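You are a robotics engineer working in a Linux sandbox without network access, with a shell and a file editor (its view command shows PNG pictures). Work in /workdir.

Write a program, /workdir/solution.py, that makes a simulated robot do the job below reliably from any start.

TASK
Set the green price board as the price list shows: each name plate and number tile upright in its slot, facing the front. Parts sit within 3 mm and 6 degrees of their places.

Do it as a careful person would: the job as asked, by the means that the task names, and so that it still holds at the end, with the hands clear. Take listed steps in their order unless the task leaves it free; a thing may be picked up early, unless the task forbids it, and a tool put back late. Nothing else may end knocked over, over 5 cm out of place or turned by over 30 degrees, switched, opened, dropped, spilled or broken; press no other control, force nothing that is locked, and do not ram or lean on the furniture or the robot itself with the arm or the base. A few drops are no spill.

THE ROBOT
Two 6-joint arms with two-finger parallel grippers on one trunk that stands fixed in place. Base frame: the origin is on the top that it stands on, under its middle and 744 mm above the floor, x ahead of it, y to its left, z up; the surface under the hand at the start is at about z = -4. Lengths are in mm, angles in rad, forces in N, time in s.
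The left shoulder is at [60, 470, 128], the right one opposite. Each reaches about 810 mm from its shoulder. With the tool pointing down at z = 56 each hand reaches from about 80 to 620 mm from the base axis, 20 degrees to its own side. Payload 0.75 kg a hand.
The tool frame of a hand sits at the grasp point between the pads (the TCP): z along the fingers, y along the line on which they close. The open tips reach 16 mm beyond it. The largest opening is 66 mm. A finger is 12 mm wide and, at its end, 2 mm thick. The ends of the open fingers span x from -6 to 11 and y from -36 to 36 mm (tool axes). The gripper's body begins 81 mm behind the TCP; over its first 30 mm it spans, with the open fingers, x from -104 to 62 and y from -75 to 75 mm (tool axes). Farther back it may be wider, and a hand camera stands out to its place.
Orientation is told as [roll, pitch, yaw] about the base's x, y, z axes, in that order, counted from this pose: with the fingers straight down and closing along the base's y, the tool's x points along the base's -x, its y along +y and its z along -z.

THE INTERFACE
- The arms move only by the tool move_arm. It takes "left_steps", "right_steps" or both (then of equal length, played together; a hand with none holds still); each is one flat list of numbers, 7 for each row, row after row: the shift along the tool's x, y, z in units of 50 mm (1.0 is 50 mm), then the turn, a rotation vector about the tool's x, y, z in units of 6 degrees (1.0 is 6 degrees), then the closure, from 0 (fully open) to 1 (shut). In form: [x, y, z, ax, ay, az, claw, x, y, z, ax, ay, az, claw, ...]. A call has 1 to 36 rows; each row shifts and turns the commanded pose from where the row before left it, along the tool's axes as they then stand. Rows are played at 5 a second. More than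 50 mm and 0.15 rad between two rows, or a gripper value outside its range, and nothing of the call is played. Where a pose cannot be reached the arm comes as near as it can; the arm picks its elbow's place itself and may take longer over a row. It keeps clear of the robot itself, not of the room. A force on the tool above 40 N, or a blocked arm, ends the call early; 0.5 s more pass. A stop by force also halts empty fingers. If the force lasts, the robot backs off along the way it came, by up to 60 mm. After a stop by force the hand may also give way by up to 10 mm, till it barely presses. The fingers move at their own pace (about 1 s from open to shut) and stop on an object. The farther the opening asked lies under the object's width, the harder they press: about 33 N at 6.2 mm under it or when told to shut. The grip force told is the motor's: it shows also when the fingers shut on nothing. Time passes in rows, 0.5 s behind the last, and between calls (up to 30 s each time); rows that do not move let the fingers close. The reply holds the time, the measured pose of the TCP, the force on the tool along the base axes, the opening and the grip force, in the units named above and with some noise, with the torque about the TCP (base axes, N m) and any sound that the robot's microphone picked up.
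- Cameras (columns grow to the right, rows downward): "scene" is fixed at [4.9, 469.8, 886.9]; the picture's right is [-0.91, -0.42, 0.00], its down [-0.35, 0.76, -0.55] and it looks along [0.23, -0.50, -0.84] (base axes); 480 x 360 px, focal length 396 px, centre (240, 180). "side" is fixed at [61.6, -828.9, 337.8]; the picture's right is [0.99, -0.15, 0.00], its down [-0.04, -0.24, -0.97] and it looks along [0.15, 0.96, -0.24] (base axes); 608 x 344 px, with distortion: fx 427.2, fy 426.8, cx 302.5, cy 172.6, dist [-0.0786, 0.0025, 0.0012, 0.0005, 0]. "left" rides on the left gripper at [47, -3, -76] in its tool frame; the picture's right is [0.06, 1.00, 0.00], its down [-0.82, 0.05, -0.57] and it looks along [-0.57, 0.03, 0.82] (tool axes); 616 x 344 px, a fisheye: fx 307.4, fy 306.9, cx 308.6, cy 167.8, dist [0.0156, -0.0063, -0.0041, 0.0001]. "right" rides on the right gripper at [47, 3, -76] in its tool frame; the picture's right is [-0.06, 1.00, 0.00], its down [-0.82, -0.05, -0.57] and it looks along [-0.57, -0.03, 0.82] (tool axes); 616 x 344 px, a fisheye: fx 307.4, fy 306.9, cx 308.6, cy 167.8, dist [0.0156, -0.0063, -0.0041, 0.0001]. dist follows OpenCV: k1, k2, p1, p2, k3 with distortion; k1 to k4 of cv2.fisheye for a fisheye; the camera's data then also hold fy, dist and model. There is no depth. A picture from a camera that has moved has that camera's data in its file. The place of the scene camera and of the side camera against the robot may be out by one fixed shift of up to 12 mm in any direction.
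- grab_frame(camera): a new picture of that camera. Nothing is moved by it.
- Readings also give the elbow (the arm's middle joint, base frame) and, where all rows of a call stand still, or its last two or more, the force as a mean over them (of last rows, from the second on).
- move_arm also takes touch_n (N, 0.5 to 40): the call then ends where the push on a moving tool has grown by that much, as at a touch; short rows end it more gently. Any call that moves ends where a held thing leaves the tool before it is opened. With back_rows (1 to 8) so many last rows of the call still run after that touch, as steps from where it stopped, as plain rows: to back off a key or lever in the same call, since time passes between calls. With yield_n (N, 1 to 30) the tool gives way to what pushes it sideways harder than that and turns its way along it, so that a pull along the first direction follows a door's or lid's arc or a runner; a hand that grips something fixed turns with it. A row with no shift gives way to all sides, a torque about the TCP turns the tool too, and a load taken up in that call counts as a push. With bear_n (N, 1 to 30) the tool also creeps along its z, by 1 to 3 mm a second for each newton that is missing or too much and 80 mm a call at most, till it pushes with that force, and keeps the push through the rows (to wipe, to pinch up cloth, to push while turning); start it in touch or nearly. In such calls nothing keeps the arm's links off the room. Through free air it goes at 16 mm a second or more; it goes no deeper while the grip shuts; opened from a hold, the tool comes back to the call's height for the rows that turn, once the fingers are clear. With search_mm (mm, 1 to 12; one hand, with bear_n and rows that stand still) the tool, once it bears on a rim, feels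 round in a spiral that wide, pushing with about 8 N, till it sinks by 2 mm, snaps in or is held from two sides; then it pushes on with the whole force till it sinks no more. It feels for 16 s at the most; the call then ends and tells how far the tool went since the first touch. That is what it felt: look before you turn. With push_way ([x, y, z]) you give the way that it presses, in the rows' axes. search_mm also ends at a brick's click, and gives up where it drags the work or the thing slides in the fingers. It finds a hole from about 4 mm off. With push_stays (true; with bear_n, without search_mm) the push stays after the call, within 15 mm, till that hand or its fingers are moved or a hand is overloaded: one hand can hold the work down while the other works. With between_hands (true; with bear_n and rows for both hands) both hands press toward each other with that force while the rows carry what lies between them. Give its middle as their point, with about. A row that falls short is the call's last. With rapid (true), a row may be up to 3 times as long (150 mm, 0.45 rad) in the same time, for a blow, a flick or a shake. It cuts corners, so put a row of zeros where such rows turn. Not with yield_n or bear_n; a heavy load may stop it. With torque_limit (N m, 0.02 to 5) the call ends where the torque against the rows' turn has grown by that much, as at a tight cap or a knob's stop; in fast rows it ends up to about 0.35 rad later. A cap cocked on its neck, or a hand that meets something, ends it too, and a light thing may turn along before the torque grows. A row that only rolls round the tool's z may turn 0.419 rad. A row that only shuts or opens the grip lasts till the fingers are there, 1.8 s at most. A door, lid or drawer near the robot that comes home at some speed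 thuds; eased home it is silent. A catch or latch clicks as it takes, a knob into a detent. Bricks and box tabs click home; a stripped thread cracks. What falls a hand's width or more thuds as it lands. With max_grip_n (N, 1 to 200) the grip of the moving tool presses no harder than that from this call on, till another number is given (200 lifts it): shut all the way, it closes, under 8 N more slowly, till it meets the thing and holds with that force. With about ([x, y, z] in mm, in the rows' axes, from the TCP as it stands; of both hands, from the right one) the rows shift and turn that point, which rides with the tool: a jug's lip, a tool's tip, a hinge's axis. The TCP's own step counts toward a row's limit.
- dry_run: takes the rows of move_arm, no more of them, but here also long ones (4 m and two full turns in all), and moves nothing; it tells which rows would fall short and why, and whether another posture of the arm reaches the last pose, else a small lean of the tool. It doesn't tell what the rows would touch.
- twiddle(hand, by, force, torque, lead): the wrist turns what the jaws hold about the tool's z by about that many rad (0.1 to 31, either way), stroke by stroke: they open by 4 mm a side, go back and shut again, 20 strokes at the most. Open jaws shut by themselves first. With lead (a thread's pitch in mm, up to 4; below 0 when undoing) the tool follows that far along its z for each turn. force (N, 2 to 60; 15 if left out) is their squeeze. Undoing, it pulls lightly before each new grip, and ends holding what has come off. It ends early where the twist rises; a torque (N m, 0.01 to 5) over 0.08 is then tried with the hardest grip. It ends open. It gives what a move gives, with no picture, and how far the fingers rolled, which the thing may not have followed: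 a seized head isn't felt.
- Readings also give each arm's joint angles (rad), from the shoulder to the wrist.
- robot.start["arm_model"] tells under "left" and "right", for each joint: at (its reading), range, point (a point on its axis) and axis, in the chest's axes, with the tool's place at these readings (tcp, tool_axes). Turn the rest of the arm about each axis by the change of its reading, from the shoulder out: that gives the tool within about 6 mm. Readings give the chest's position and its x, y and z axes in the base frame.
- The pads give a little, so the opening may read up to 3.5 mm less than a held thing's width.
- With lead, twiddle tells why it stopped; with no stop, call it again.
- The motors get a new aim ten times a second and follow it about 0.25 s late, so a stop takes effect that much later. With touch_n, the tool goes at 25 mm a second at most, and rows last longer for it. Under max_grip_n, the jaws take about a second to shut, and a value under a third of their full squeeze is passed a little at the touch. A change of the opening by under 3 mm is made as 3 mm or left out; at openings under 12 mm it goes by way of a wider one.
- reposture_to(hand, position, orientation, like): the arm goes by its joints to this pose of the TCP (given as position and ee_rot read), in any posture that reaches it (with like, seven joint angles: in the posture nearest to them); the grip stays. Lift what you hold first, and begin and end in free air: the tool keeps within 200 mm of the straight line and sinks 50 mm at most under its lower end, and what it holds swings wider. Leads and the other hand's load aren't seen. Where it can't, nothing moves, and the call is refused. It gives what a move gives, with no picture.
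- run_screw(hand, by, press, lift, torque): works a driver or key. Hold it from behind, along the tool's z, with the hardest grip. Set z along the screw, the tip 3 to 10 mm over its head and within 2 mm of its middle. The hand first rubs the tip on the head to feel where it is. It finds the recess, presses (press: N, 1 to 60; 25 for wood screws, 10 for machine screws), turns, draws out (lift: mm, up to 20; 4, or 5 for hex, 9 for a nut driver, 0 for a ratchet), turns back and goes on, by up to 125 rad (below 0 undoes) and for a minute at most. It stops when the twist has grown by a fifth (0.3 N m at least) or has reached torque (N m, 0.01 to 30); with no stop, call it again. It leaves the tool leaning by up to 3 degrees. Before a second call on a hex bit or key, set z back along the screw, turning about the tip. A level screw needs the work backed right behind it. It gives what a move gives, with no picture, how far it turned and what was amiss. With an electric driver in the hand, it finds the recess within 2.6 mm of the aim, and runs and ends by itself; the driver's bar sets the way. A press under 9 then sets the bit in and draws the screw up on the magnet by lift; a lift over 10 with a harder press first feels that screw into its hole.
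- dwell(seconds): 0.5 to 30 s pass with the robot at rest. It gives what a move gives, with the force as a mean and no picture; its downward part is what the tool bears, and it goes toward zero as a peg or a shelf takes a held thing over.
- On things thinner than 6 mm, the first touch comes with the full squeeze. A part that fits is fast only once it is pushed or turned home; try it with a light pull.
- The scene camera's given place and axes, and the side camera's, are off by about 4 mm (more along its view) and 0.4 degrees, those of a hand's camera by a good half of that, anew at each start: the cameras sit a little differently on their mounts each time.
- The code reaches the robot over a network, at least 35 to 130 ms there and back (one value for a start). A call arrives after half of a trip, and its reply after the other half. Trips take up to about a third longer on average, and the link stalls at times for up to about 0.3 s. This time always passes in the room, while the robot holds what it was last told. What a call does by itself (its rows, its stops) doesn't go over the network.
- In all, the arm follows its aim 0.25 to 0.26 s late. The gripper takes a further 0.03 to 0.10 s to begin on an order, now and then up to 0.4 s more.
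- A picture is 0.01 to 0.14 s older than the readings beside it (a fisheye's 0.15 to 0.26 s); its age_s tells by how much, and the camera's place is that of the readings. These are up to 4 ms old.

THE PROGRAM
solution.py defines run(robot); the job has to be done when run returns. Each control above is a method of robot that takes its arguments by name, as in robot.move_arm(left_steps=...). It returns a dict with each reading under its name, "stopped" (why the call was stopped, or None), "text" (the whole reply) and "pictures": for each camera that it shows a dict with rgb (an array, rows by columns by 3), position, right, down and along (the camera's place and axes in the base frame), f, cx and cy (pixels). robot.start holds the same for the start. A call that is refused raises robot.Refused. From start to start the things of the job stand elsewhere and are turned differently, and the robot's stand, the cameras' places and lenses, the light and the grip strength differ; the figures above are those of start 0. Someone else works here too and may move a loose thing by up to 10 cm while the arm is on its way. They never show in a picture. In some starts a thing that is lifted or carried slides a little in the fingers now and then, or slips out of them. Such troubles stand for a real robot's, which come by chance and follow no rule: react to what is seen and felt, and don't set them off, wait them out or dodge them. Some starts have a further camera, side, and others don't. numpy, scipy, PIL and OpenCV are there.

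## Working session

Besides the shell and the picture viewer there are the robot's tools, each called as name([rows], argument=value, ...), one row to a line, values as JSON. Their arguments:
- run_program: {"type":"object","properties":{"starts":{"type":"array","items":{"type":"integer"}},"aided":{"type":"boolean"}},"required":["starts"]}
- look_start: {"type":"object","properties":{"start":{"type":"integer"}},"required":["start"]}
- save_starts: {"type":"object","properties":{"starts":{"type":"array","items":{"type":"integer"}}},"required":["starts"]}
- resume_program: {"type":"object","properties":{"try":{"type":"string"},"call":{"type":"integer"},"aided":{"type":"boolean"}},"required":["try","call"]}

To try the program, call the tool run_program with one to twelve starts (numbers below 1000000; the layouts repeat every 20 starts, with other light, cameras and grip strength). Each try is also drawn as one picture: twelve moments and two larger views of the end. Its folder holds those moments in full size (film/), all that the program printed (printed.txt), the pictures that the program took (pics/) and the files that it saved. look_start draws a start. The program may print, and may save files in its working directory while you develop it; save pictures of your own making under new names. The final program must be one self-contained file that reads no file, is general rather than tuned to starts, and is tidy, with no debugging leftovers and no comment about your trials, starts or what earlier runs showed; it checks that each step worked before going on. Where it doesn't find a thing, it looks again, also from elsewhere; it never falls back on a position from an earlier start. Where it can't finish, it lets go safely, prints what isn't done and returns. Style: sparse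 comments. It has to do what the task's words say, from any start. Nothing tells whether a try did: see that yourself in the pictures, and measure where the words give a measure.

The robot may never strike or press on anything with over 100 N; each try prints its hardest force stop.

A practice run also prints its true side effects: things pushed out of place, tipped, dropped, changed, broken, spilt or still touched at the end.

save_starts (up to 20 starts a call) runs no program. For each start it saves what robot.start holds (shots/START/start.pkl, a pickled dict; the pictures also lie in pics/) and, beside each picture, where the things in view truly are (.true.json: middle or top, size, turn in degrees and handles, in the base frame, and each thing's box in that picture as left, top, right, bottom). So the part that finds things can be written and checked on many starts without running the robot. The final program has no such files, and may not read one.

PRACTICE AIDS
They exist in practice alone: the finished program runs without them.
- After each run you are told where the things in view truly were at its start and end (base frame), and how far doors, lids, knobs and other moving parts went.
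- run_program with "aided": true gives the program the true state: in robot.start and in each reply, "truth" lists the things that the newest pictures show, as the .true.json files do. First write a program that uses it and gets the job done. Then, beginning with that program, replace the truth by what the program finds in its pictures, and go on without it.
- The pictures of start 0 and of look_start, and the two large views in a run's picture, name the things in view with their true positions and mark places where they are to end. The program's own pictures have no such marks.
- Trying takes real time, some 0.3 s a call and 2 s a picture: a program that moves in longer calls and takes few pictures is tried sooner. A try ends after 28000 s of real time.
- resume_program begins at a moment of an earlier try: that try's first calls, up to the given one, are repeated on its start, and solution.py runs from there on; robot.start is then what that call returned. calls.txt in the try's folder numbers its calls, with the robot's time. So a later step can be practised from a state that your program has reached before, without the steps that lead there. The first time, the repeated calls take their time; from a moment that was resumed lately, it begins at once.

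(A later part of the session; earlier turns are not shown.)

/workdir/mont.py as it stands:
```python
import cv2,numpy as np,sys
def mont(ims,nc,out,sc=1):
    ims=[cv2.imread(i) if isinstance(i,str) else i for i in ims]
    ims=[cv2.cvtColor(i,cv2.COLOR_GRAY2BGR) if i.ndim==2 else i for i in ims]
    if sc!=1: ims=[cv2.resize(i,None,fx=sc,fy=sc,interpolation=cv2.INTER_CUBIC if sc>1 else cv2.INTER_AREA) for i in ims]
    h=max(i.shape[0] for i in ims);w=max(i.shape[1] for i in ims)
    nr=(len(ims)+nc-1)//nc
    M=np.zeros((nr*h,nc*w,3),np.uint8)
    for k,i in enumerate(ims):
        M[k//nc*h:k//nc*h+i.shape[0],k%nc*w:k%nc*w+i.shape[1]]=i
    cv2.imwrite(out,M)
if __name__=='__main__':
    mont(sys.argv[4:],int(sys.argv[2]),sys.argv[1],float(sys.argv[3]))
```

View /workdir/v/a.png

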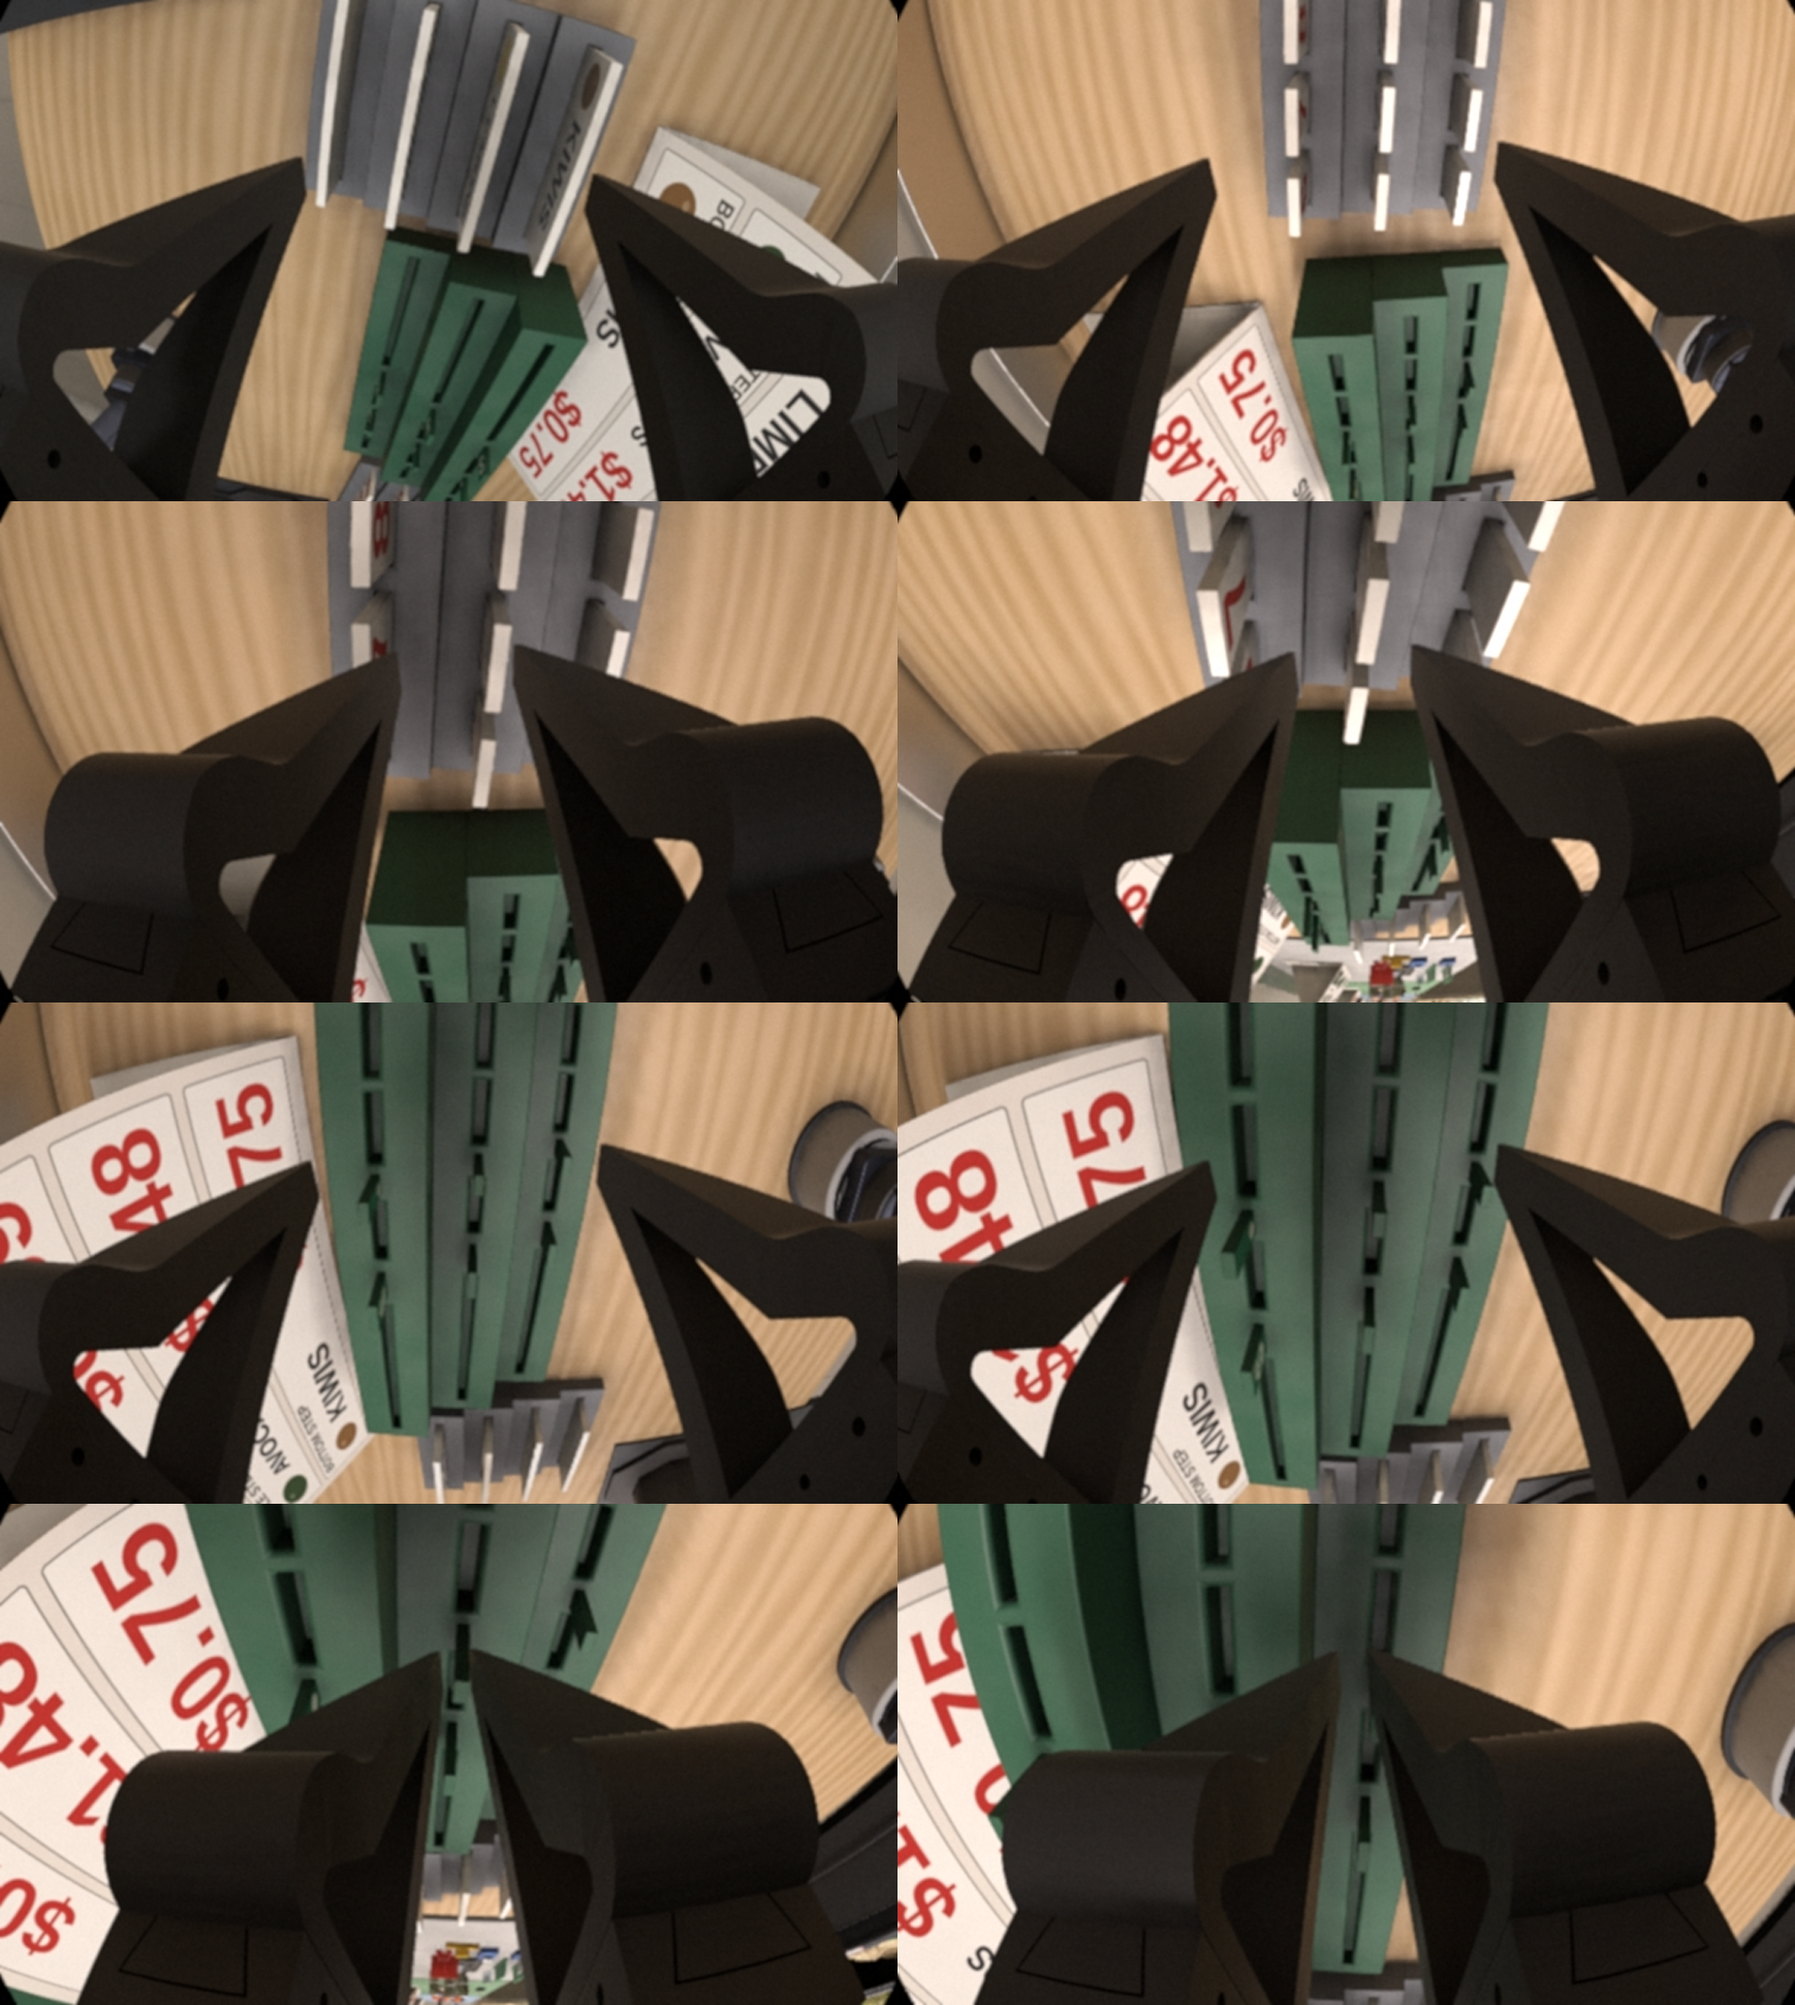

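View /workdir/v/b.png

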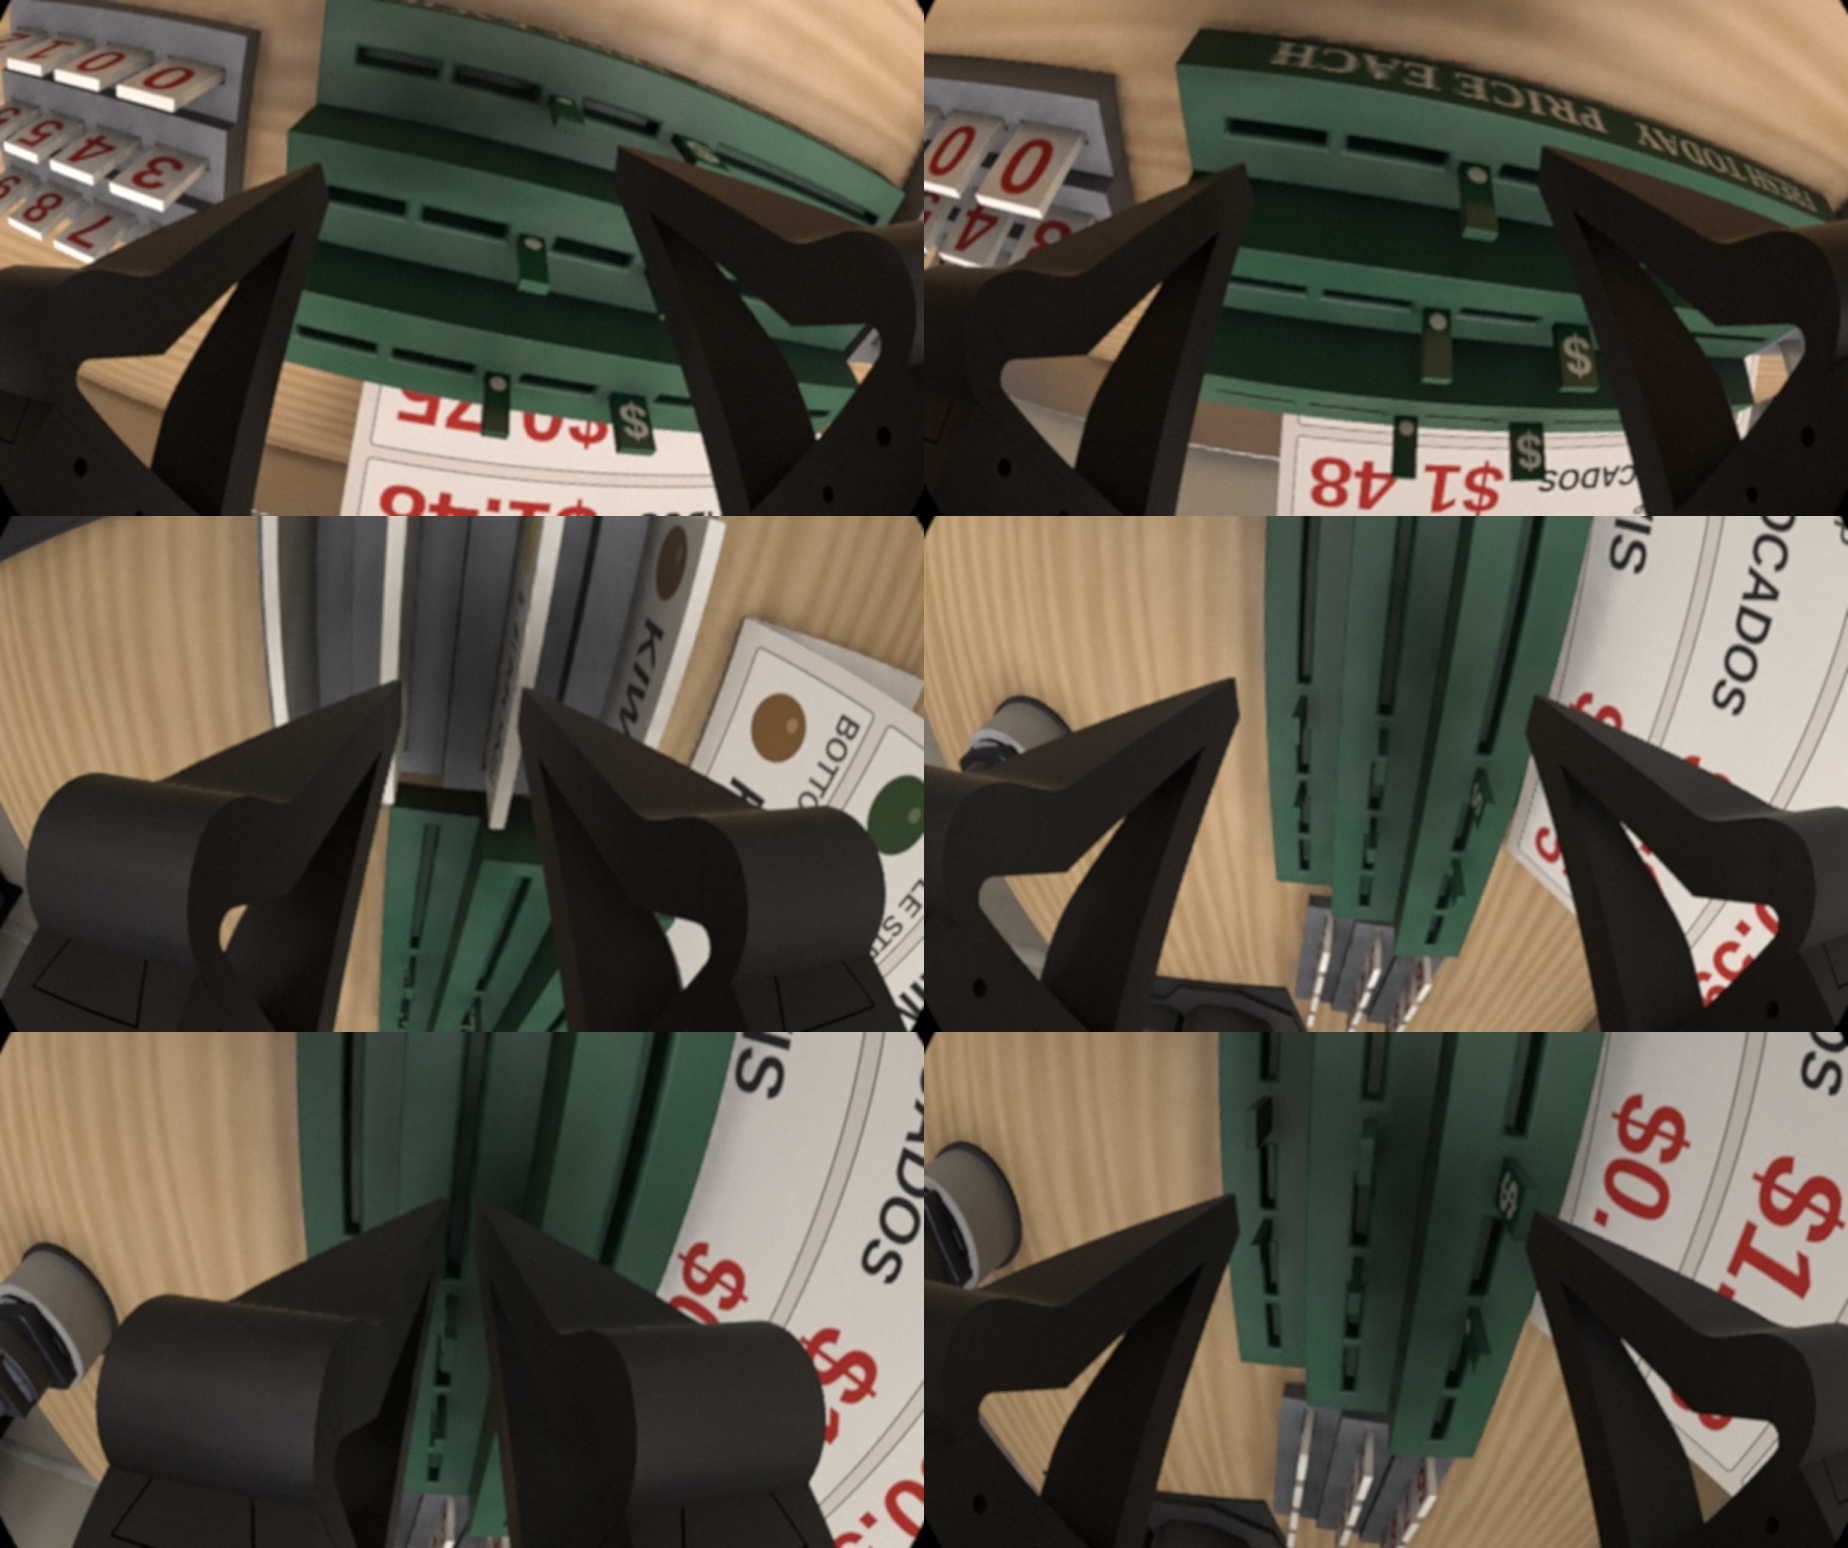

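```bash
cd /workdir; cat > kin.py <<'E'
import numpy as np, pickle, time
from scipy.spatial.transform import Rotation as Rot
R0=np.diag([-1.,1,-1])
def pose(r,h):
    T=np.eye(4);T[:3,:3]=Rot.from_euler('xyz',r[h+'_ee_rot']).as_matrix()@R0;T[:3,3]=r[h+'_position'];return T
def mk(p,yaw,lean=0,roll=0):
    T=np.eye(4);T[:3,:3]=Rot.from_euler('ZYX',[yaw,-lean,roll],degrees=True).as_matrix()@R0;T[:3,3]=p;return T
def rows(A,B,c,v=30,w=0.12):
    d=B[:3,3]-A[:3,3];rv=Rot.from_matrix(A[:3,:3].T@B[:3,:3]).as_rotvec()
    n=max(1,int(np.ceil(max(np.linalg.norm(d)/v,np.linalg.norm(rv)/w))))
    out=[]
    for i in range(n):
        R=A[:3,:3]@Rot.from_rotvec(rv*i/n).as_matrix()
        out+=list(R.T@d/n/50)+list(np.degrees(rv)/n/6)+[c]
    return [float(x) for x in out]
def Rz(a): c,s=np.cos(a),np.sin(a);return np.array([[c,-s,0],[s,c,0],[0,0,1]])
def Ry(a): c,s=np.cos(a),np.sin(a);return np.array([[c,0,s],[0,1,0],[-s,0,c]])
L1,L2,L3,OFF=305.85,300.,199.8,0.19596
LIM=np.array([[-3.05433, 3.05433], [-1.81514, 1.22173], [0.03491, 3.10669], [-3.05433, 3.05433], [-1.8326, 2.19911], [-3.05433, 3.05433]])
def fk(q,h):
    s=1 if h=='right' else -1
    A=Rz(s*q[0]);B=A@Ry(q[1]+q[2]);R=B@Rz(s*q[3])@Ry(q[4])@Rz(s*q[5])
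    T=np.eye(4);T[:3,:3]=R;T[:3,3]=np.array([60,-470*s,128])+L1*(A@Ry(q[1]+OFF))[:,2]+L2*B[:,2]+L3*R[:,2];return T
def ik(T,h):
    s=1 if h=='right' else -1
    d=T[:3,3]-L3*T[:3,2]-[60,-470*s,128];D=np.linalg.norm(d)
    if D>L1+L2-1: return None
    phi=np.arctan2(d[1],d[0]);a=np.arctan2(np.hypot(*d[:2]),d[2])
    u=a-np.arccos((L1**2+D*D-L2**2)/(2*L1*D));f=a+np.arccos((L2**2+D*D-L1**2)/(2*L2*D))
    W=(Rz(phi)@Ry(f)).T@T[:3,:3]
    q=np.array([s*phi,u-OFF,f-u+OFF,s*np.arctan2(W[1,2],W[0,2]),np.arccos(W[2,2]),s*np.arctan2(W[2,1],-W[2,0])])
    return q if np.all((q>LIM[:,0]+.03)&(q<LIM[:,1]-.03)) else None
def jq(r,h): return np.delete(np.array(r[h+'_joint angles']),2)
E
cat kin.py > solution.py; cat >> solution.py <<'E'
def run(robot):
    log=[('start',None,None,robot.start)]
    cmd={h:pose(robot.start,h) for h in('left','right')}
    tr={t['name']:t for t in robot.start['truth']}
    def go(h,T,c=0,hold=1):
        r=robot.move_arm(**{h+'_steps':rows(cmd[h],T,c)+[0,0,0,0,0,0,c]*hold})
        cmd[h]=T
        M=pose(r,h)
        print(h,r['time_s'],T[:3,3].round(),'err',(M[:3,3]-T[:3,3]).round(1),(ik(T,h)-jq(r,h)).round(4),r[h+'_contact_force'],r['stopped'],[k for k in r if 'reach' in k])
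        log.append(('move',h,T,r))
        return r
    def pic(h):
        r=robot.grab_frame(camera=h);log.append(('pic',h,None,r));return r
    rng=np.random.default_rng(1)
    def okpath(A,B,h):
        rv=Rot.from_matrix(A[:3,:3].T@B[:3,:3]).as_rotvec()
        for s in np.linspace(0.1,1,10):
            T=np.eye(4);T[:3,:3]=A[:3,:3]@Rot.from_rotvec(rv*s).as_matrix();T[:3,3]=A[:3,3]*(1-s)+B[:3,3]*s
            if ik(T,h) is None: return False
        return True
    def views(h,c,sp,n,z0,z1):
        s=1 if h=='right' else -1
        k=0
        while k<n:
            T=mk([0,0,0],s*rng.uniform(-30,130),rng.uniform(-25,25),rng.uniform(-8,8))
            a=T[:3,:3]@[-.36,0,.93]
            tgt=np.array(c)+rng.uniform(-1,1,3)*sp
            z=rng.uniform(z0,z1)
            off=T[:3,:3]@[47,0,-76]
            cam=tgt+a*(z+off[2]-tgt[2])/a[2]
            T[:3,3]=cam-off
            if T[0,3]>420 or T[0,3]<170 or not okpath(cmd[h],T,h): continue
            go(h,T);pic(h);k+=1
    b=np.array(tr['price board']['centre'])
    go('left',mk([300,400,220],-45))
    go('right',mk([280,-280,200],45))
    views('right',b+[0,-70,0],[20,60,0],14,155,200)
    views('right',tr['number four tile']['centre'],[20,20,0],9,130,170)
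    go('right',mk([250,-400,220],30,0))
    views('left',tr['lime name plate']['centre'],[20,20,0],9,140,180)
    go('left',mk([300,250,200],-45))
    views('left',b+[0,70,0],[20,60,0],12,155,200)
    pickle.dump(log,open('log.pkl','wb'))
E
```

```text
(no output)
```

run_program(starts=[5,7,17], aided=true)

```text
start 5: the program ran to its end; ended at 126 s after 92 calls; force stops 0; side effects: none; picture: runs/003_start5/film.png
truly, at the start (base frame, mm): price board middle [305.0, 6.0, 58.0], turned -95.0 degrees; kiwi name plate middle [321.0, 306.0, 61.0], turned -93.0 degrees; number zero tile middle [318.0, -284.0, 31.0], turned -75.0 degrees; number seven tile middle [418.0, -305.0, 51.0], turned -75.0 degrees; number five tile middle [386.0, -361.0, 41.0], turned -75.0 degrees; avocado name plate middle [183.0, 312.0, 31.0], turned -93.0 degrees; number one tile middle [341.0, -373.0, 31.0], turned -75.0 degrees; number four tile middle [374.0, -317.0, 41.0], turned -75.0 degrees; number eight tile middle [430.0, -350.0, 51.0], turned -75.0 degrees; lime name plate middle [229.0, 310.0, 41.0], turned -93.0 degrees; number zero tile middle [329.0, -328.0, 31.0], turned -75.0 degrees; number five tile middle [397.0, -406.0, 41.0], turned -75.0 degrees; number nine tile middle [442.0, -394.0, 51.0], turned -75.0 degrees; number three tile middle [362.0, -272.0, 41.0], turned -75.0 degrees; number six tile middle [407.0, -261.0, 51.0], turned -75.0 degrees; tile holder middle [380.0, -339.0, 17.0], turned -75.0 degrees
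truly, at the end (base frame, mm): price board middle [305.0, 6.0, 58.0], turned -95.0 degrees; kiwi name plate middle [321.0, 306.0, 61.0], turned -93.0 degrees; number zero tile middle [318.0, -284.0, 31.0], turned -75.0 degrees; number seven tile middle [418.0, -305.0, 51.0], turned -75.0 degrees; number five tile middle [386.0, -361.0, 41.0], turned -75.0 degrees; avocado name plate middle [183.0, 312.0, 31.0], turned -93.0 degrees; number one tile middle [341.0, -373.0, 31.0], turned -75.0 degrees; number four tile middle [374.0, -317.0, 41.0], turned -75.0 degrees; number eight tile middle [430.0, -350.0, 51.0], turned -75.0 degrees; lime name plate middle [229.0, 310.0, 41.0], turned -93.0 degrees; number zero tile middle [329.0, -328.0, 31.0], turned -75.0 degrees; number five tile middle [397.0, -406.0, 41.0], turned -75.0 degrees; number nine tile middle [442.0, -394.0, 51.0], turned -75.0 degrees; number two tile middle [353.0, -417.0, 31.0], turned -75.0 degrees; number three tile middle [362.0, -272.0, 41.0], turned -75.0 degrees; tile holder middle [380.0, -339.0, 17.0], turned -75.0 degrees
 2.0, -1.6] None []
left 79.0 [193. 379. 158.] err [0.  0.3 0.8] [ 0.0254  0.0031 -0.0017 -0.018  -0.004   0.0268] [1.7, -0.9, 1.6] None []
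left 81.0 [198. 339. 172.] err [-1.4  2.5  0. ] [ 0.0129  0.0224 -0.0152 -0.0082  0.0083  0.0127] [-1.6, 1.7, -1.5] None []
left 83.3 [199. 361. 150.] err [-1.3 -0.9  1.6] [ 0.0094  0.0067  0.0006 -0.016  -0.0062  0.0111] [2.6, -2.2, 1.8] None []
left 85.0 [217. 336. 174.] err [-2.4  2.7 -0.2] [ 0.0082  0.0238 -0.0183 -0.0078  0.0085  0.0101] [-1.0, 1.3, -1.7] None []
left 87.8 [223. 269. 150.] err [-1.7  2.   2.3] [ 0.0033  0.0193 -0.0091 -0.0062  0.0038 -0.0025] [-1.3, 2.7, -0.8] None []
left 91.9 [239. 327. 141.] err [-0.6 -0.2 -0.7] [ 0.0034 -0.0049  0.0008 -0.0062 -0.0018  0.0193] [2.0, -1.6, 0.3] None []
left 93.8 [197. 327. 149.] err [ 0.  -0.1  1.6] [ 0.0089  0.0026  0.0035 -0.0106 -0.0054  0.0077] [2.1, -1.5, 2.1] None []
left 95.7 [300. 250. 200.] err [-2.4  1.1  2.1] [ 0.0019  0.0157 -0.0112 -0.007   0.0052 -0.0035] [-1.9, 2.4, -1.9] None []
left 98.1 [277.  21. 158.] err [-0.9  0.7  4.5] [ 0.      0.0105 -0.0033 -0.001   0.0001 -0.003 ] [-2.7, 5.8, -2.4] None []
left 100.7 [217.  -0. 170.] err [-0.8  1.2  4.9] [ 0.0004  0.0125 -0.0048 -0.0039  0.0001  0.0012] [0.0, 6.5, -1.4] None []
left 105.4 [338. 100. 160.] err [-2.5  0.1  3.6] [-0.0031  0.0132 -0.0091 -0.0045  0.003  -0.0001] [-3.0, 3.8, -1.3] None []
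left 106.9 [312.  77. 198.] err [ 2.4 -0.8 -8.4] [ 0.0051 -0.0251  0.0106 -0.0023 -0.0086 -0.0006] [3.2, -3.9, 1.8] None []
left 109.2 [297. 103. 167.] err [-0.5 -1.8 -6.1] [-0.0032 -0.0195  0.0062 -0.0026 -0.0055  0.0038] [2.8, -3.4, 0.0] None []
left 110.9 [284. 114. 176.] err [-1.5  2.6  4.2] [ 0.002   0.0197 -0.0144 -0.0045  0.0052  0.0007] [-2.3, 4.0, -1.5] None []
left 113.3 [306.  72. 173.] err [-0.8  1.   4.4] [ 0.0038  0.0146 -0.0084 -0.0117  0.0035 -0.0081] [-2.6, 5.9, -2.3] None []
left 115.4 [305.  56. 161.] err [-0.7 -1.3 -9.1] [-0.0028 -0.0197  0.0006  0.0005 -0.0017 -0.0064] [2.5, -4.5, 0.4] None []
left 117.3 [276.  72. 158.] err [-0.   0.6  5. ] [ 0.0024  0.0124  0.0009 -0.0037 -0.0022 -0.0019] [-1.5, 5.9, -2.4] None []
left 122.4 [312.  44. 192.] err [ -0.1  -2.3 -11.9] [-0.0013 -0.027   0.0048 -0.0026 -0.0023  0.0013] [4.0, -6.8, 1.5] None []
left 124.3 [272.  85. 190.] err [ 0.8  0.3 -7. ] [ 0.0067 -0.0151 -0.001  -0.0087 -0.0012 -0.0017] [2.4, -4.9, 0.9] None []
left 126.0 [220.  56. 172.] err [-0.2 -1.1 -5.6] [-0.0012 -0.0156  0.0042 -0.0001 -0.0023 -0.0024] [1.1, -5.1, 0.1] None []

start 7: the program ran to its end; ended at 135 s after 92 calls; force stops 0; side effects: none; picture: runs/003_start7/film.png
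truly, at the start (base frame, mm): price board middle [290.0, 75.0, 52.0], turned -86.0 degrees; kiwi name plate middle [355.0, 354.0, 55.0], turned -115.0 degrees; number zero tile middle [236.0, -158.0, 25.0], turned -89.0 degrees; number seven tile middle [329.0, -202.0, 45.0], turned -89.0 degrees; number five tile middle [284.0, -249.0, 35.0], turned -89.0 degrees; avocado name plate middle [230.0, 414.0, 25.0], turned -115.0 degrees; number one tile middle [238.0, -250.0, 25.0], turned -89.0 degrees; number four tile middle [283.0, -203.0, 35.0], turned -89.0 degrees; number eight tile middle [330.0, -248.0, 45.0], turned -89.0 degrees; lime name plate middle [272.0, 394.0, 35.0], turned -115.0 degrees; number zero tile middle [237.0, -204.0, 25.0], turned -89.0 degrees; number five tile middle [285.0, -295.0, 35.0], turned -89.0 degrees; number nine tile middle [331.0, -294.0, 45.0], turned -89.0 degrees; number six tile middle [328.0, -156.0, 45.0], turned -89.0 degrees; number three tile middle [282.0, -157.0, 35.0], turned -89.0 degrees; tile holder middle [284.0, -226.0, 11.0], turned -89.0 degrees
truly, at the end (base frame, mm): price board middle [290.0, 75.0, 52.0], turned -86.0 degrees; kiwi name plate middle [355.0, 354.0, 55.0], turned -115.0 degrees; number zero tile middle [236.0, -158.0, 25.0], turned -89.0 degrees; number seven tile middle [329.0, -202.0, 45.0], turned -89.0 degrees; number five tile middle [284.0, -249.0, 35.0], turned -89.0 degrees; avocado name plate middle [230.0, 414.0, 25.0], turned -115.0 degrees; number one tile middle [238.0, -250.0, 25.0], turned -89.0 degrees; number four tile middle [283.0, -203.0, 35.0], turned -89.0 degrees; number eight tile middle [330.0, -248.0, 45.0], turned -89.0 degrees; lime name plate middle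 [272.0, 394.0, 35.0], turned -115.0 degrees; number zero tile middle [237.0, -204.0, 25.0], turned -89.0 degrees; number five tile middle [285.0, -295.0, 35.0], turned -89.0 degrees; number nine tile middle [331.0, -294.0, 45.0], turned -89.0 degrees; number two tile middle [239.0, -296.0, 25.0], turned -89.0 degrees; tile holder middle [284.0, -226.0, 11.0], turned -89.0 degrees; price list middle [562.0, 123.0, 125.0], turned -93.0 degrees
[2.9, -0.4, 2.0] None []
left 82.7 [206. 369. 141.] err [-1.4  1.1 -0.7] [ 0.0001  0.0211 -0.0122 -0.0043  0.0091  0.0019] [-1.2, 1.6, -1.3] None []
left 84.4 [205. 409. 160.] err [-0.8 -0.4 -2.7] [ 0.0096  0.0041 -0.0105 -0.0101  0.0116  0.0131] [-0.6, -0.6, -2.6] None []
left 85.7 [206. 377. 148.] err [-0.1 -0.6  4.2] [ 0.0099  0.0212  0.0025 -0.0117  0.0022  0.0172] [-0.4, 0.3, 2.5] None []
left 88.6 [259. 421. 174.] err [-1.9 -0.6 -0.3] [ 0.0102  0.0128 -0.008  -0.0164  0.0051  0.0116] [-2.6, 0.3, -1.5] None []
left 91.5 [266. 353. 150.] err [-2.   1.8  1.5] [ 0.0051  0.0202 -0.0092 -0.0063  0.0042  0.0021] [-1.3, 1.8, -1.3] None []
left 95.5 [281. 412. 141.] err [ 1.3 -0.4 -1.6] [ 0.0067 -0.0157  0.0057 -0.0088 -0.0048  0.0213] [3.8, -0.7, 0.7] None []
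left 97.5 [237. 414. 149.] err [0.2 0.4 0.4] [ 0.0167 -0.0034  0.0031 -0.0139 -0.0073  0.0239] [3.2, -0.2, 0.8] None []
left 99.7 [300. 250. 200.] err [-1.5  3.7  4. ] [ 0.0089  0.0197 -0.0072 -0.003  -0.0018  0.0105] [-2.2, 2.8, -2.7] None []
left 101.7 [260.  90. 158.] err [0.4 3.1 4.2] [ 0.0023  0.016  -0.0102  0.0022 -0.0002  0.0098] [-1.7, 4.3, -1.5] None []
left 104.4 [197.  67. 170.] err [-0.3  2.5  4. ] [-0.      0.0181 -0.0113  0.0027  0.0042  0.004 ] [0.3, 3.5, -0.8] None []
left 109.1 [324. 171. 160.] err [-2.  -0.1  2.3] [-0.0032  0.0094 -0.0051 -0.0026  0.0026 -0.0048] [-2.7, 2.6, -0.4] None []
left 112.0 [302.  75. 190.] err [0.6 2.4 3.7] [ 0.0036  0.0155 -0.0133  0.0024  0.0053  0.0036] [-3.7, 6.0, -1.8] None []
left 115.3 [298. 149. 198.] err [ 0.4 -1.5 -5. ] [-0.0006 -0.0177  0.0069 -0.0006 -0.008  -0.0042] [2.9, -3.4, 1.0] None []
left 117.5 [281. 178. 167.] err [-1.2 -1.5 -3.2] [-0.0034 -0.0142  0.0073 -0.0012 -0.0098  0.0043] [2.5, -3.1, 0.8] None []
left 119.2 [267. 186. 176.] err [-1.1  2.7  2.2] [ 0.0035  0.0195 -0.0151 -0.0029  0.0103  0.0064] [-2.0, 2.5, -1.8] None []
left 121.7 [292. 140. 173.] err [-0.6  2.5  3.5] [ 0.0033  0.0185 -0.0131 -0.003   0.0068 -0.0067] [-2.7, 4.4, -1.4] None []
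left 123.8 [292. 128. 161.] err [ 0.8 -0.7 -6.7] [-0.0012 -0.0207  0.005   0.0061 -0.0037 -0.0102] [3.2, -3.7, 0.7] None []
left 125.7 [261. 141. 158.] err [-0.3  1.5  3.4] [ 0.0025  0.0151 -0.0073 -0.0031  0.0054  0.0035] [-1.7, 3.9, -0.5] None []
left 130.8 [296. 112. 192.] err [ 1.2 -1.2 -8.2] [ 0.0013 -0.0193  0.0016  0.0004 -0.0005  0.0072] [3.3, -4.9, 2.0] None []
left 134.9 [294.  95. 164.] err [ 0.6 -0.3  1. ] [ 0.0006 -0.0021  0.0046  0.0003 -0.0029 -0.0043] [1.1, -2.3, 1.9] None []

start 17: the program ran to its end; ended at 127 s after 92 calls; force stops 0; side effects: none; picture: runs/003_start17/film.png
truly, at the start (base frame, mm): price board middle [291.0, 41.0, 58.0], turned -82.0 degrees; kiwi name plate middle [345.0, 357.0, 61.0], turned -86.0 degrees; number zero tile middle [205.0, -209.0, 31.0], turned -90.0 degrees; number seven tile middle [297.0, -256.0, 51.0], turned -90.0 degrees; number five tile middle [251.0, -302.0, 41.0], turned -90.0 degrees; avocado name plate middle [207.0, 346.0, 31.0], turned -86.0 degrees; number one tile middle [205.0, -301.0, 31.0], turned -90.0 degrees; number four tile middle [251.0, -256.0, 41.0], turned -90.0 degrees; number eight tile middle [297.0, -302.0, 51.0], turned -90.0 degrees; lime name plate middle [253.0, 350.0, 41.0], turned -86.0 degrees; number zero tile middle [205.0, -255.0, 31.0], turned -90.0 degrees; number five tile middle [251.0, -348.0, 41.0], turned -90.0 degrees; number nine tile middle [297.0, -348.0, 51.0], turned -90.0 degrees; price list middle [530.0, 101.0, 130.0], turned -86.0 degrees; number six tile middle [297.0, -210.0, 51.0], turned -90.0 degrees; number three tile middle [251.0, -210.0, 41.0], turned -90.0 degrees
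truly, at the end (base frame, mm): price board middle [212.0, 78.0, 58.0], turned -82.0 degrees; kiwi name plate middle [345.0, 357.0, 61.0], turned -86.0 degrees; number zero tile middle [205.0, -209.0, 31.0], turned -90.0 degrees; number seven tile middle [297.0, -256.0, 51.0], turned -90.0 degrees; number five tile middle [251.0, -302.0, 41.0], turned -90.0 degrees; avocado name plate middle [207.0, 346.0, 31.0], turned -86.0 degrees; number one tile middle [205.0, -301.0, 31.0], turned -90.0 degrees; number four tile middle [251.0, -256.0, 41.0], turned -90.0 degrees; number eight tile middle [297.0, -302.0, 51.0], turned -90.0 degrees; lime name plate middle [253.0, 350.0, 41.0], turned -86.0 degrees; number zero tile middle [205.0, -255.0, 31.0], turned -90.0 degrees; number five tile middle [251.0, -348.0, 41.0], turned -90.0 degrees; number nine tile middle [297.0, -348.0, 51.0], turned -90.0 degrees; number two tile middle [205.0, -347.0, 31.0], turned -90.0 degrees; tile holder middle [251.0, -279.0, 17.0], turned -90.0 degrees; price list middle [530.0, 101.0, 130.0], turned -86.0 degrees
229] [2.4, -0.6, 1.3] None []
left 80.4 [222. 379. 172.] err [-1.1  2.  -0.6] [ 0.0215  0.0132 -0.01   -0.0132  0.0046  0.0262] [-1.2, 0.9, -2.5] None []
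left 82.6 [223. 401. 150.] err [0.2 0.5 1. ] [ 0.0251 -0.0015  0.0011 -0.0211 -0.0085  0.0334] [1.1, 0.1, 2.2] None []
left 86.0 [193. 327. 141.] err [-0.7  2.3  0.2] [ 0.0021  0.0215 -0.0116  0.0002  0.0076  0.0036] [0.0, 2.9, -2.4] None []
left 87.8 [190. 366. 160.] err [-2. -0. -4.] [-0.0043  0.0046 -0.0157 -0.0026  0.0138 -0.0047] [0.1, -0.2, -2.3] None []
left 89.1 [190. 333. 148.] err [-0.4 -0.9  3.8] [ 0.0048  0.018   0.0007 -0.0086  0.0049  0.0047] [0.1, 1.1, 2.3] None []
left 91.9 [241. 376. 174.] err [-2.5  0.2 -0. ] [ 0.0048  0.0201 -0.012  -0.0123  0.009   0.0079] [-1.3, 1.7, -2.4] None []
left 94.7 [247. 309. 150.] err [-1.9  1.5  1.7] [ 0.0009  0.0178 -0.0095 -0.0048  0.0048 -0.0038] [-1.4, 2.5, -0.9] None []
left 97.9 [300. 250. 200.] err [-4.5  2.4  0.9] [-0.0031  0.0127 -0.0122 -0.002  -0.0068  0.0015] [-1.2, -0.5, -1.4] None []
left 99.9 [301. 140. 157.] err [-1.5  3.5  4.5] [ 0.0018  0.0175 -0.0083  0.0012 -0.0051  0.0018] [-3.0, 3.2, -1.2] None []
left 101.7 [259.  89. 165.] err [ 0.9 -1.3 -5.6] [-0.0016 -0.0177  0.0077  0.0035 -0.0042 -0.0078] [2.4, -4.4, 1.3] None []
left 103.1 [263.  56. 158.] err [-0.3  3.5  5.3] [ 0.002   0.0183 -0.0115  0.0013 -0.0014  0.0041] [-1.9, 5.4, -0.5] None []
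left 105.8 [203.  35. 170.] err [-0.6  2.1  3.4] [-0.0008  0.0129 -0.0082 -0.001   0.0021 -0.0024] [-0.4, 4.6, -1.6] None []
left 110.4 [324. 135. 160.] err [-2.9  0.6  3.6] [-0.004   0.0191 -0.0157 -0.0005  0.0107 -0.0032] [-3.5, 3.4, -1.8] None []
left 111.8 [298. 112. 198.] err [ 2.1  0.9 -2.8] [ 0.0056 -0.0151  0.0102 -0.0029 -0.0147 -0.    ] [2.9, -2.8, 1.3] None []
left 114.0 [283. 138. 167.] err [ 0.1 -1.8 -3.4] [-0.0039 -0.0152  0.0091  0.0027 -0.0077  0.0046] [1.8, -4.0, 1.0] None []
left 115.7 [270. 149. 176.] err [-0.6  2.9  4.2] [ 0.0047  0.019  -0.0088 -0.0036  0.0013  0.0073] [-1.5, 2.3, -1.2] None []
left 118.2 [292. 107. 173.] err [0.1 2.  3.9] [ 0.0047  0.0139 -0.0059 -0.0064  0.0008 -0.0038] [-1.1, 4.3, -1.5] None []
left 120.2 [291.  91. 161.] err [-0.5 -2.1 -6.4] [-0.0061 -0.0186  0.0067  0.0082 -0.0017 -0.0111] [3.0, -4.3, 1.1] None []
left 122.1 [262. 107. 158.] err [1.5 2.5 4. ] [ 0.0068  0.0184 -0.014  -0.0004  0.0106  0.0003] [-1.5, 4.0, -1.3] None []
left 127.1 [298.  79. 192.] err [-0.2 -2.8 -7.4] [-0.0031 -0.024   0.0112 -0.0002 -0.0076  0.0016] [3.1, -5.2, 2.0] None []
```

```bash
cd /workdir; ls runs; cut -c1-200 runs/*_start5/printed.txt | head -30
```

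```text
002_start0
003_start17
003_start5
003_start7
left 3.4 [300. 400. 220.] err [-0.9 -0.3 -1.8] [ 0.0118 -0.0056 -0.0034 -0.017  -0.0034  0.0154] [3.2, -1.6, 1.0] None []
right 5.6 [ 280. -280.  200.] err [ 3.4  0.4 -3.9] [ 0.0074 -0.0181  0.0053  0.      0.0014 -0.    ] [2.7, 1.9, 0.6] None []
right 7.4 [ 245. -160.  192.] err [ 1.  -0.2  1.6] [-0.0004 -0.0009  0.005   0.0066 -0.0064 -0.0005] [1.3, 1.5, 1.3] None []
right 9.0 [272. -68. 190.] err [-0.5 -1.6 -0.9] [-0.002   0.0065 -0.0135  0.0072  0.0086  0.0022] [-2.6, -4.3, -1.4] None []
right 10.5 [271. -96. 189.] err [ 1.4  4.1 -8.2] [-0.0065 -0.0277  0.0125  0.0114  0.0013  0.0012] [1.1, 4.1, 0.5] None []
right 12.0 [304. -57. 167.] err [-1.1 -1.8  0.5] [-0.006   0.0045 -0.0053  0.0116 -0.0061 -0.0035] [-2.6, -3.7, -1.3] None []
right 13.9 [190. -42. 183.] err [ 1.1  1.8 -9.6] [-0.0009 -0.02   -0.0033  0.0058  0.007  -0.0043] [-0.1, 2.1, -0.4] None []
right 18.7 [295. -97. 193.] err [-1.6  0.6  0.4] [-0.0035 -0.0007  0.0003  0.0022 -0.0012 -0.0008] [-2.8, -5.3, -1.9] None []
right 21.2 [314. -67. 162.] err [0.5 1.2 3.1] [-0.004  -0.0028  0.0151  0.0072 -0.0073  0.0045] [2.0, 1.9, 1.4] None []
right 23.4 [309. -65. 159.] err [  1.6   2.2 -13.3] [-0.0032 -0.0392  0.0175  0.0094 -0.0114 -0.0075] [2.6, 5.4, 1.2] None []
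right 25.1 [ 342. -165.  184.] err [ 3.5  2.1 -8.2] [-0.0006 -0.0296  0.0163  0.007  -0.0063 -0.0017] [3.5, 3.1, 0.5] None []
right 26.8 [ 276. -135.  198.] err [ 3.4  1.9 -6.6] [ 0.0036 -0.0253  0.0127  0.0033 -0.0055  0.0069] [4.0, 2.6, 1.4] None []
right 30.5 [271. -64. 185.] err [ 1.  -1.8 -0. ] [ 0.0008  0.0004 -0.0017  0.0108 -0.0044 -0.003 ] [-2.6, -4.7, -1.8] None []
right 35.0 [ 351. -143.  165.] err [-2.3 -1.2  0.6] [-0.0028  0.0121 -0.0149  0.0031  0.0082 -0.0016] [-4.1, -3.6, -1.0] None []
right 37.0 [299. -59. 186.] err [ 0.2 -1.1  1.2] [-0.0005  0.0038 -0.0041  0.0052 -0.003   0.0041] [-4.2, -8.1, -3.4] None []
right 40.9 [277. -56. 183.] err [  2.9   2.1 -14.6] [-0.001  -0.039   0.011   0.0089 -0.0046  0.0046] [3.9, 7.4, 1.6] None []
right 43.9 [ 325. -337.  162.] err [ 3.7  3.  -1.1] [-0.0065 -0.0266  0.0214  0.0022 -0.0086 -0.0049] [3.4, 1.8, 1.5] None []
right 45.2 [ 371. -329.  133.] err [-1.1  0.1  1.9] [ 0.001   0.0088 -0.0047 -0.0036  0.0018  0.0034] [-3.3, -2.8, -1.1] None []
right 46.7 [ 303. -340.  157.] err [ 2.6  1.7 -2.1] [-0.0004 -0.02    0.0104 -0.001  -0.0022  0.0015] [2.2, 0.8, 0.9] None []
right 48.5 [ 367. -351.  145.] err [-1.8  0.4 -0.3] [ 0.0006  0.0073 -0.0106 -0.0062  0.0079  0.0021] [-3.4, 0.2, -0.5] None []
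right 51.2 [ 370. -318.  169.] err [-1.  -0.8  0.5] [ 0.0014  0.0049 -0.0043 -0.0001  0.0009  0.0073] [-3.1, -1.4, -1.6] None []
right 55.3 [ 391. -358.  150.] err [ 1.8  0.4 -2. ] [-0.0007 -0.0153  0.01    0.0002 -0.0071  0.0003] [3.2, 0.1, 1.4] None []
right 59.6 [ 342. -303.  142.] err [-0.8 -1.5  0.4] [ 0.0045  0.0077 -0.0072 -0.0032  0.0042  0.0082] [-3.4, -1.4, -1.8] None []
right 63.9 [ 382. -355.  164.] err [-0.4  0.2 -8.4] [-0.0034 -0.0234 -0.0004  0.0024 -0.0048 -0.0014] [-0.2, -0.4, -1.4] None []
right 67.9 [ 324. -310.  146.] err [ 3.   1.5 -1.4] [ 0.0029 -0.0138  0.0086 -0.0041  0.0042  0.005 ] [2.6, 1.1, -0.2] None []
right 70.2 [ 250. -400.  220.] err [-0.4  0.9 -6.5] [-0.001  -0.0144 -0.0131 -0.003   0.0042  0.0024] [-0.9, 1.0, -2.2] None []
left 73.4 [254. 349. 178.] err [ 0.5  0.5 -0.1] [ 0.0152 -0.0025 -0.0003 -0.0138  0.0002  0.0146] [2.2, -1.7, 1.4] None []
left 76.7 [262. 284. 158.] err [-1.2  1.7  2.5] [ 0.0062  0.0181 -0.0094 -0.0062  0.0044  0.0138] [-2.6, 2.0, -1.6] None []
left 79.0 [193. 379. 158.] err [0.  0.3 0.8] [ 0.0254  0.0031 -0.0017 -0.018  -0.004   0.0268] [1.7, -0.9, 1.6] None []
left 81.0 [198. 339. 172.] err [-1.4  2.5  0. ] [ 0.0129  0.0224 -0.0152 -0.0082  0.0083  0.0127] [-1.6, 1.7, -1.5] None []
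```

```bash
cd /workdir; python3 - <<'E'
import pickle,cv2,numpy as np
from mont import mont
for s in (5,7,17):
    L=pickle.load(open(f'runs/003_start{s}/log.pkl','rb'))
    names={}
    for k,h,T,r in L:
        for t in r.get('truth',[]): names[t['name']]=t
    print([ (n,t['size'],t['centre'],t['foot_top_z']) for n,t in names.items() if 'holder' in n or 'rack' in n])
    P=[r['pictures'][h]['rgb'][...,::-1].copy() for k,h,T,r in L if k=='pic']
    print([round(cv2.Laplacian(p[:,:,1],cv2.CV_32F).std(),1) for p in (P[0],P[-1])])
    if s==5: mont([P[i] for i in (1,6,7,14,16,24)],2,'v/a.png',1.5)
E
```

```text
[('tile holder', [194.0, 138.0, 38.0], [380.0, -339.0, 17.0], [-2.0, 36.0]), ('plate holder', [156.0, 184.0, 48.0], [252.0, 309.0, 22.0], [-2.0, 46.0])]
[np.float32(21.4), np.float32(22.6)]
[('tile holder', [194.0, 138.0, 38.0], [284.0, -226.0, 11.0], [-8.0, 30.0]), ('plate holder', [156.0, 184.0, 48.0], [292.0, 384.0, 16.0], [-8.0, 40.0])]
[np.float32(19.8), np.float32(12.9)]
[('plate holder', [156.0, 184.0, 48.0], [276.0, 352.0, 22.0], [-2.0, 46.0]), ('tile holder', [194.0, 138.0, 38.0], [251.0, -279.0, 17.0], [-2.0, 36.0])]
[np.float32(15.6), np.float32(20.6)]
```

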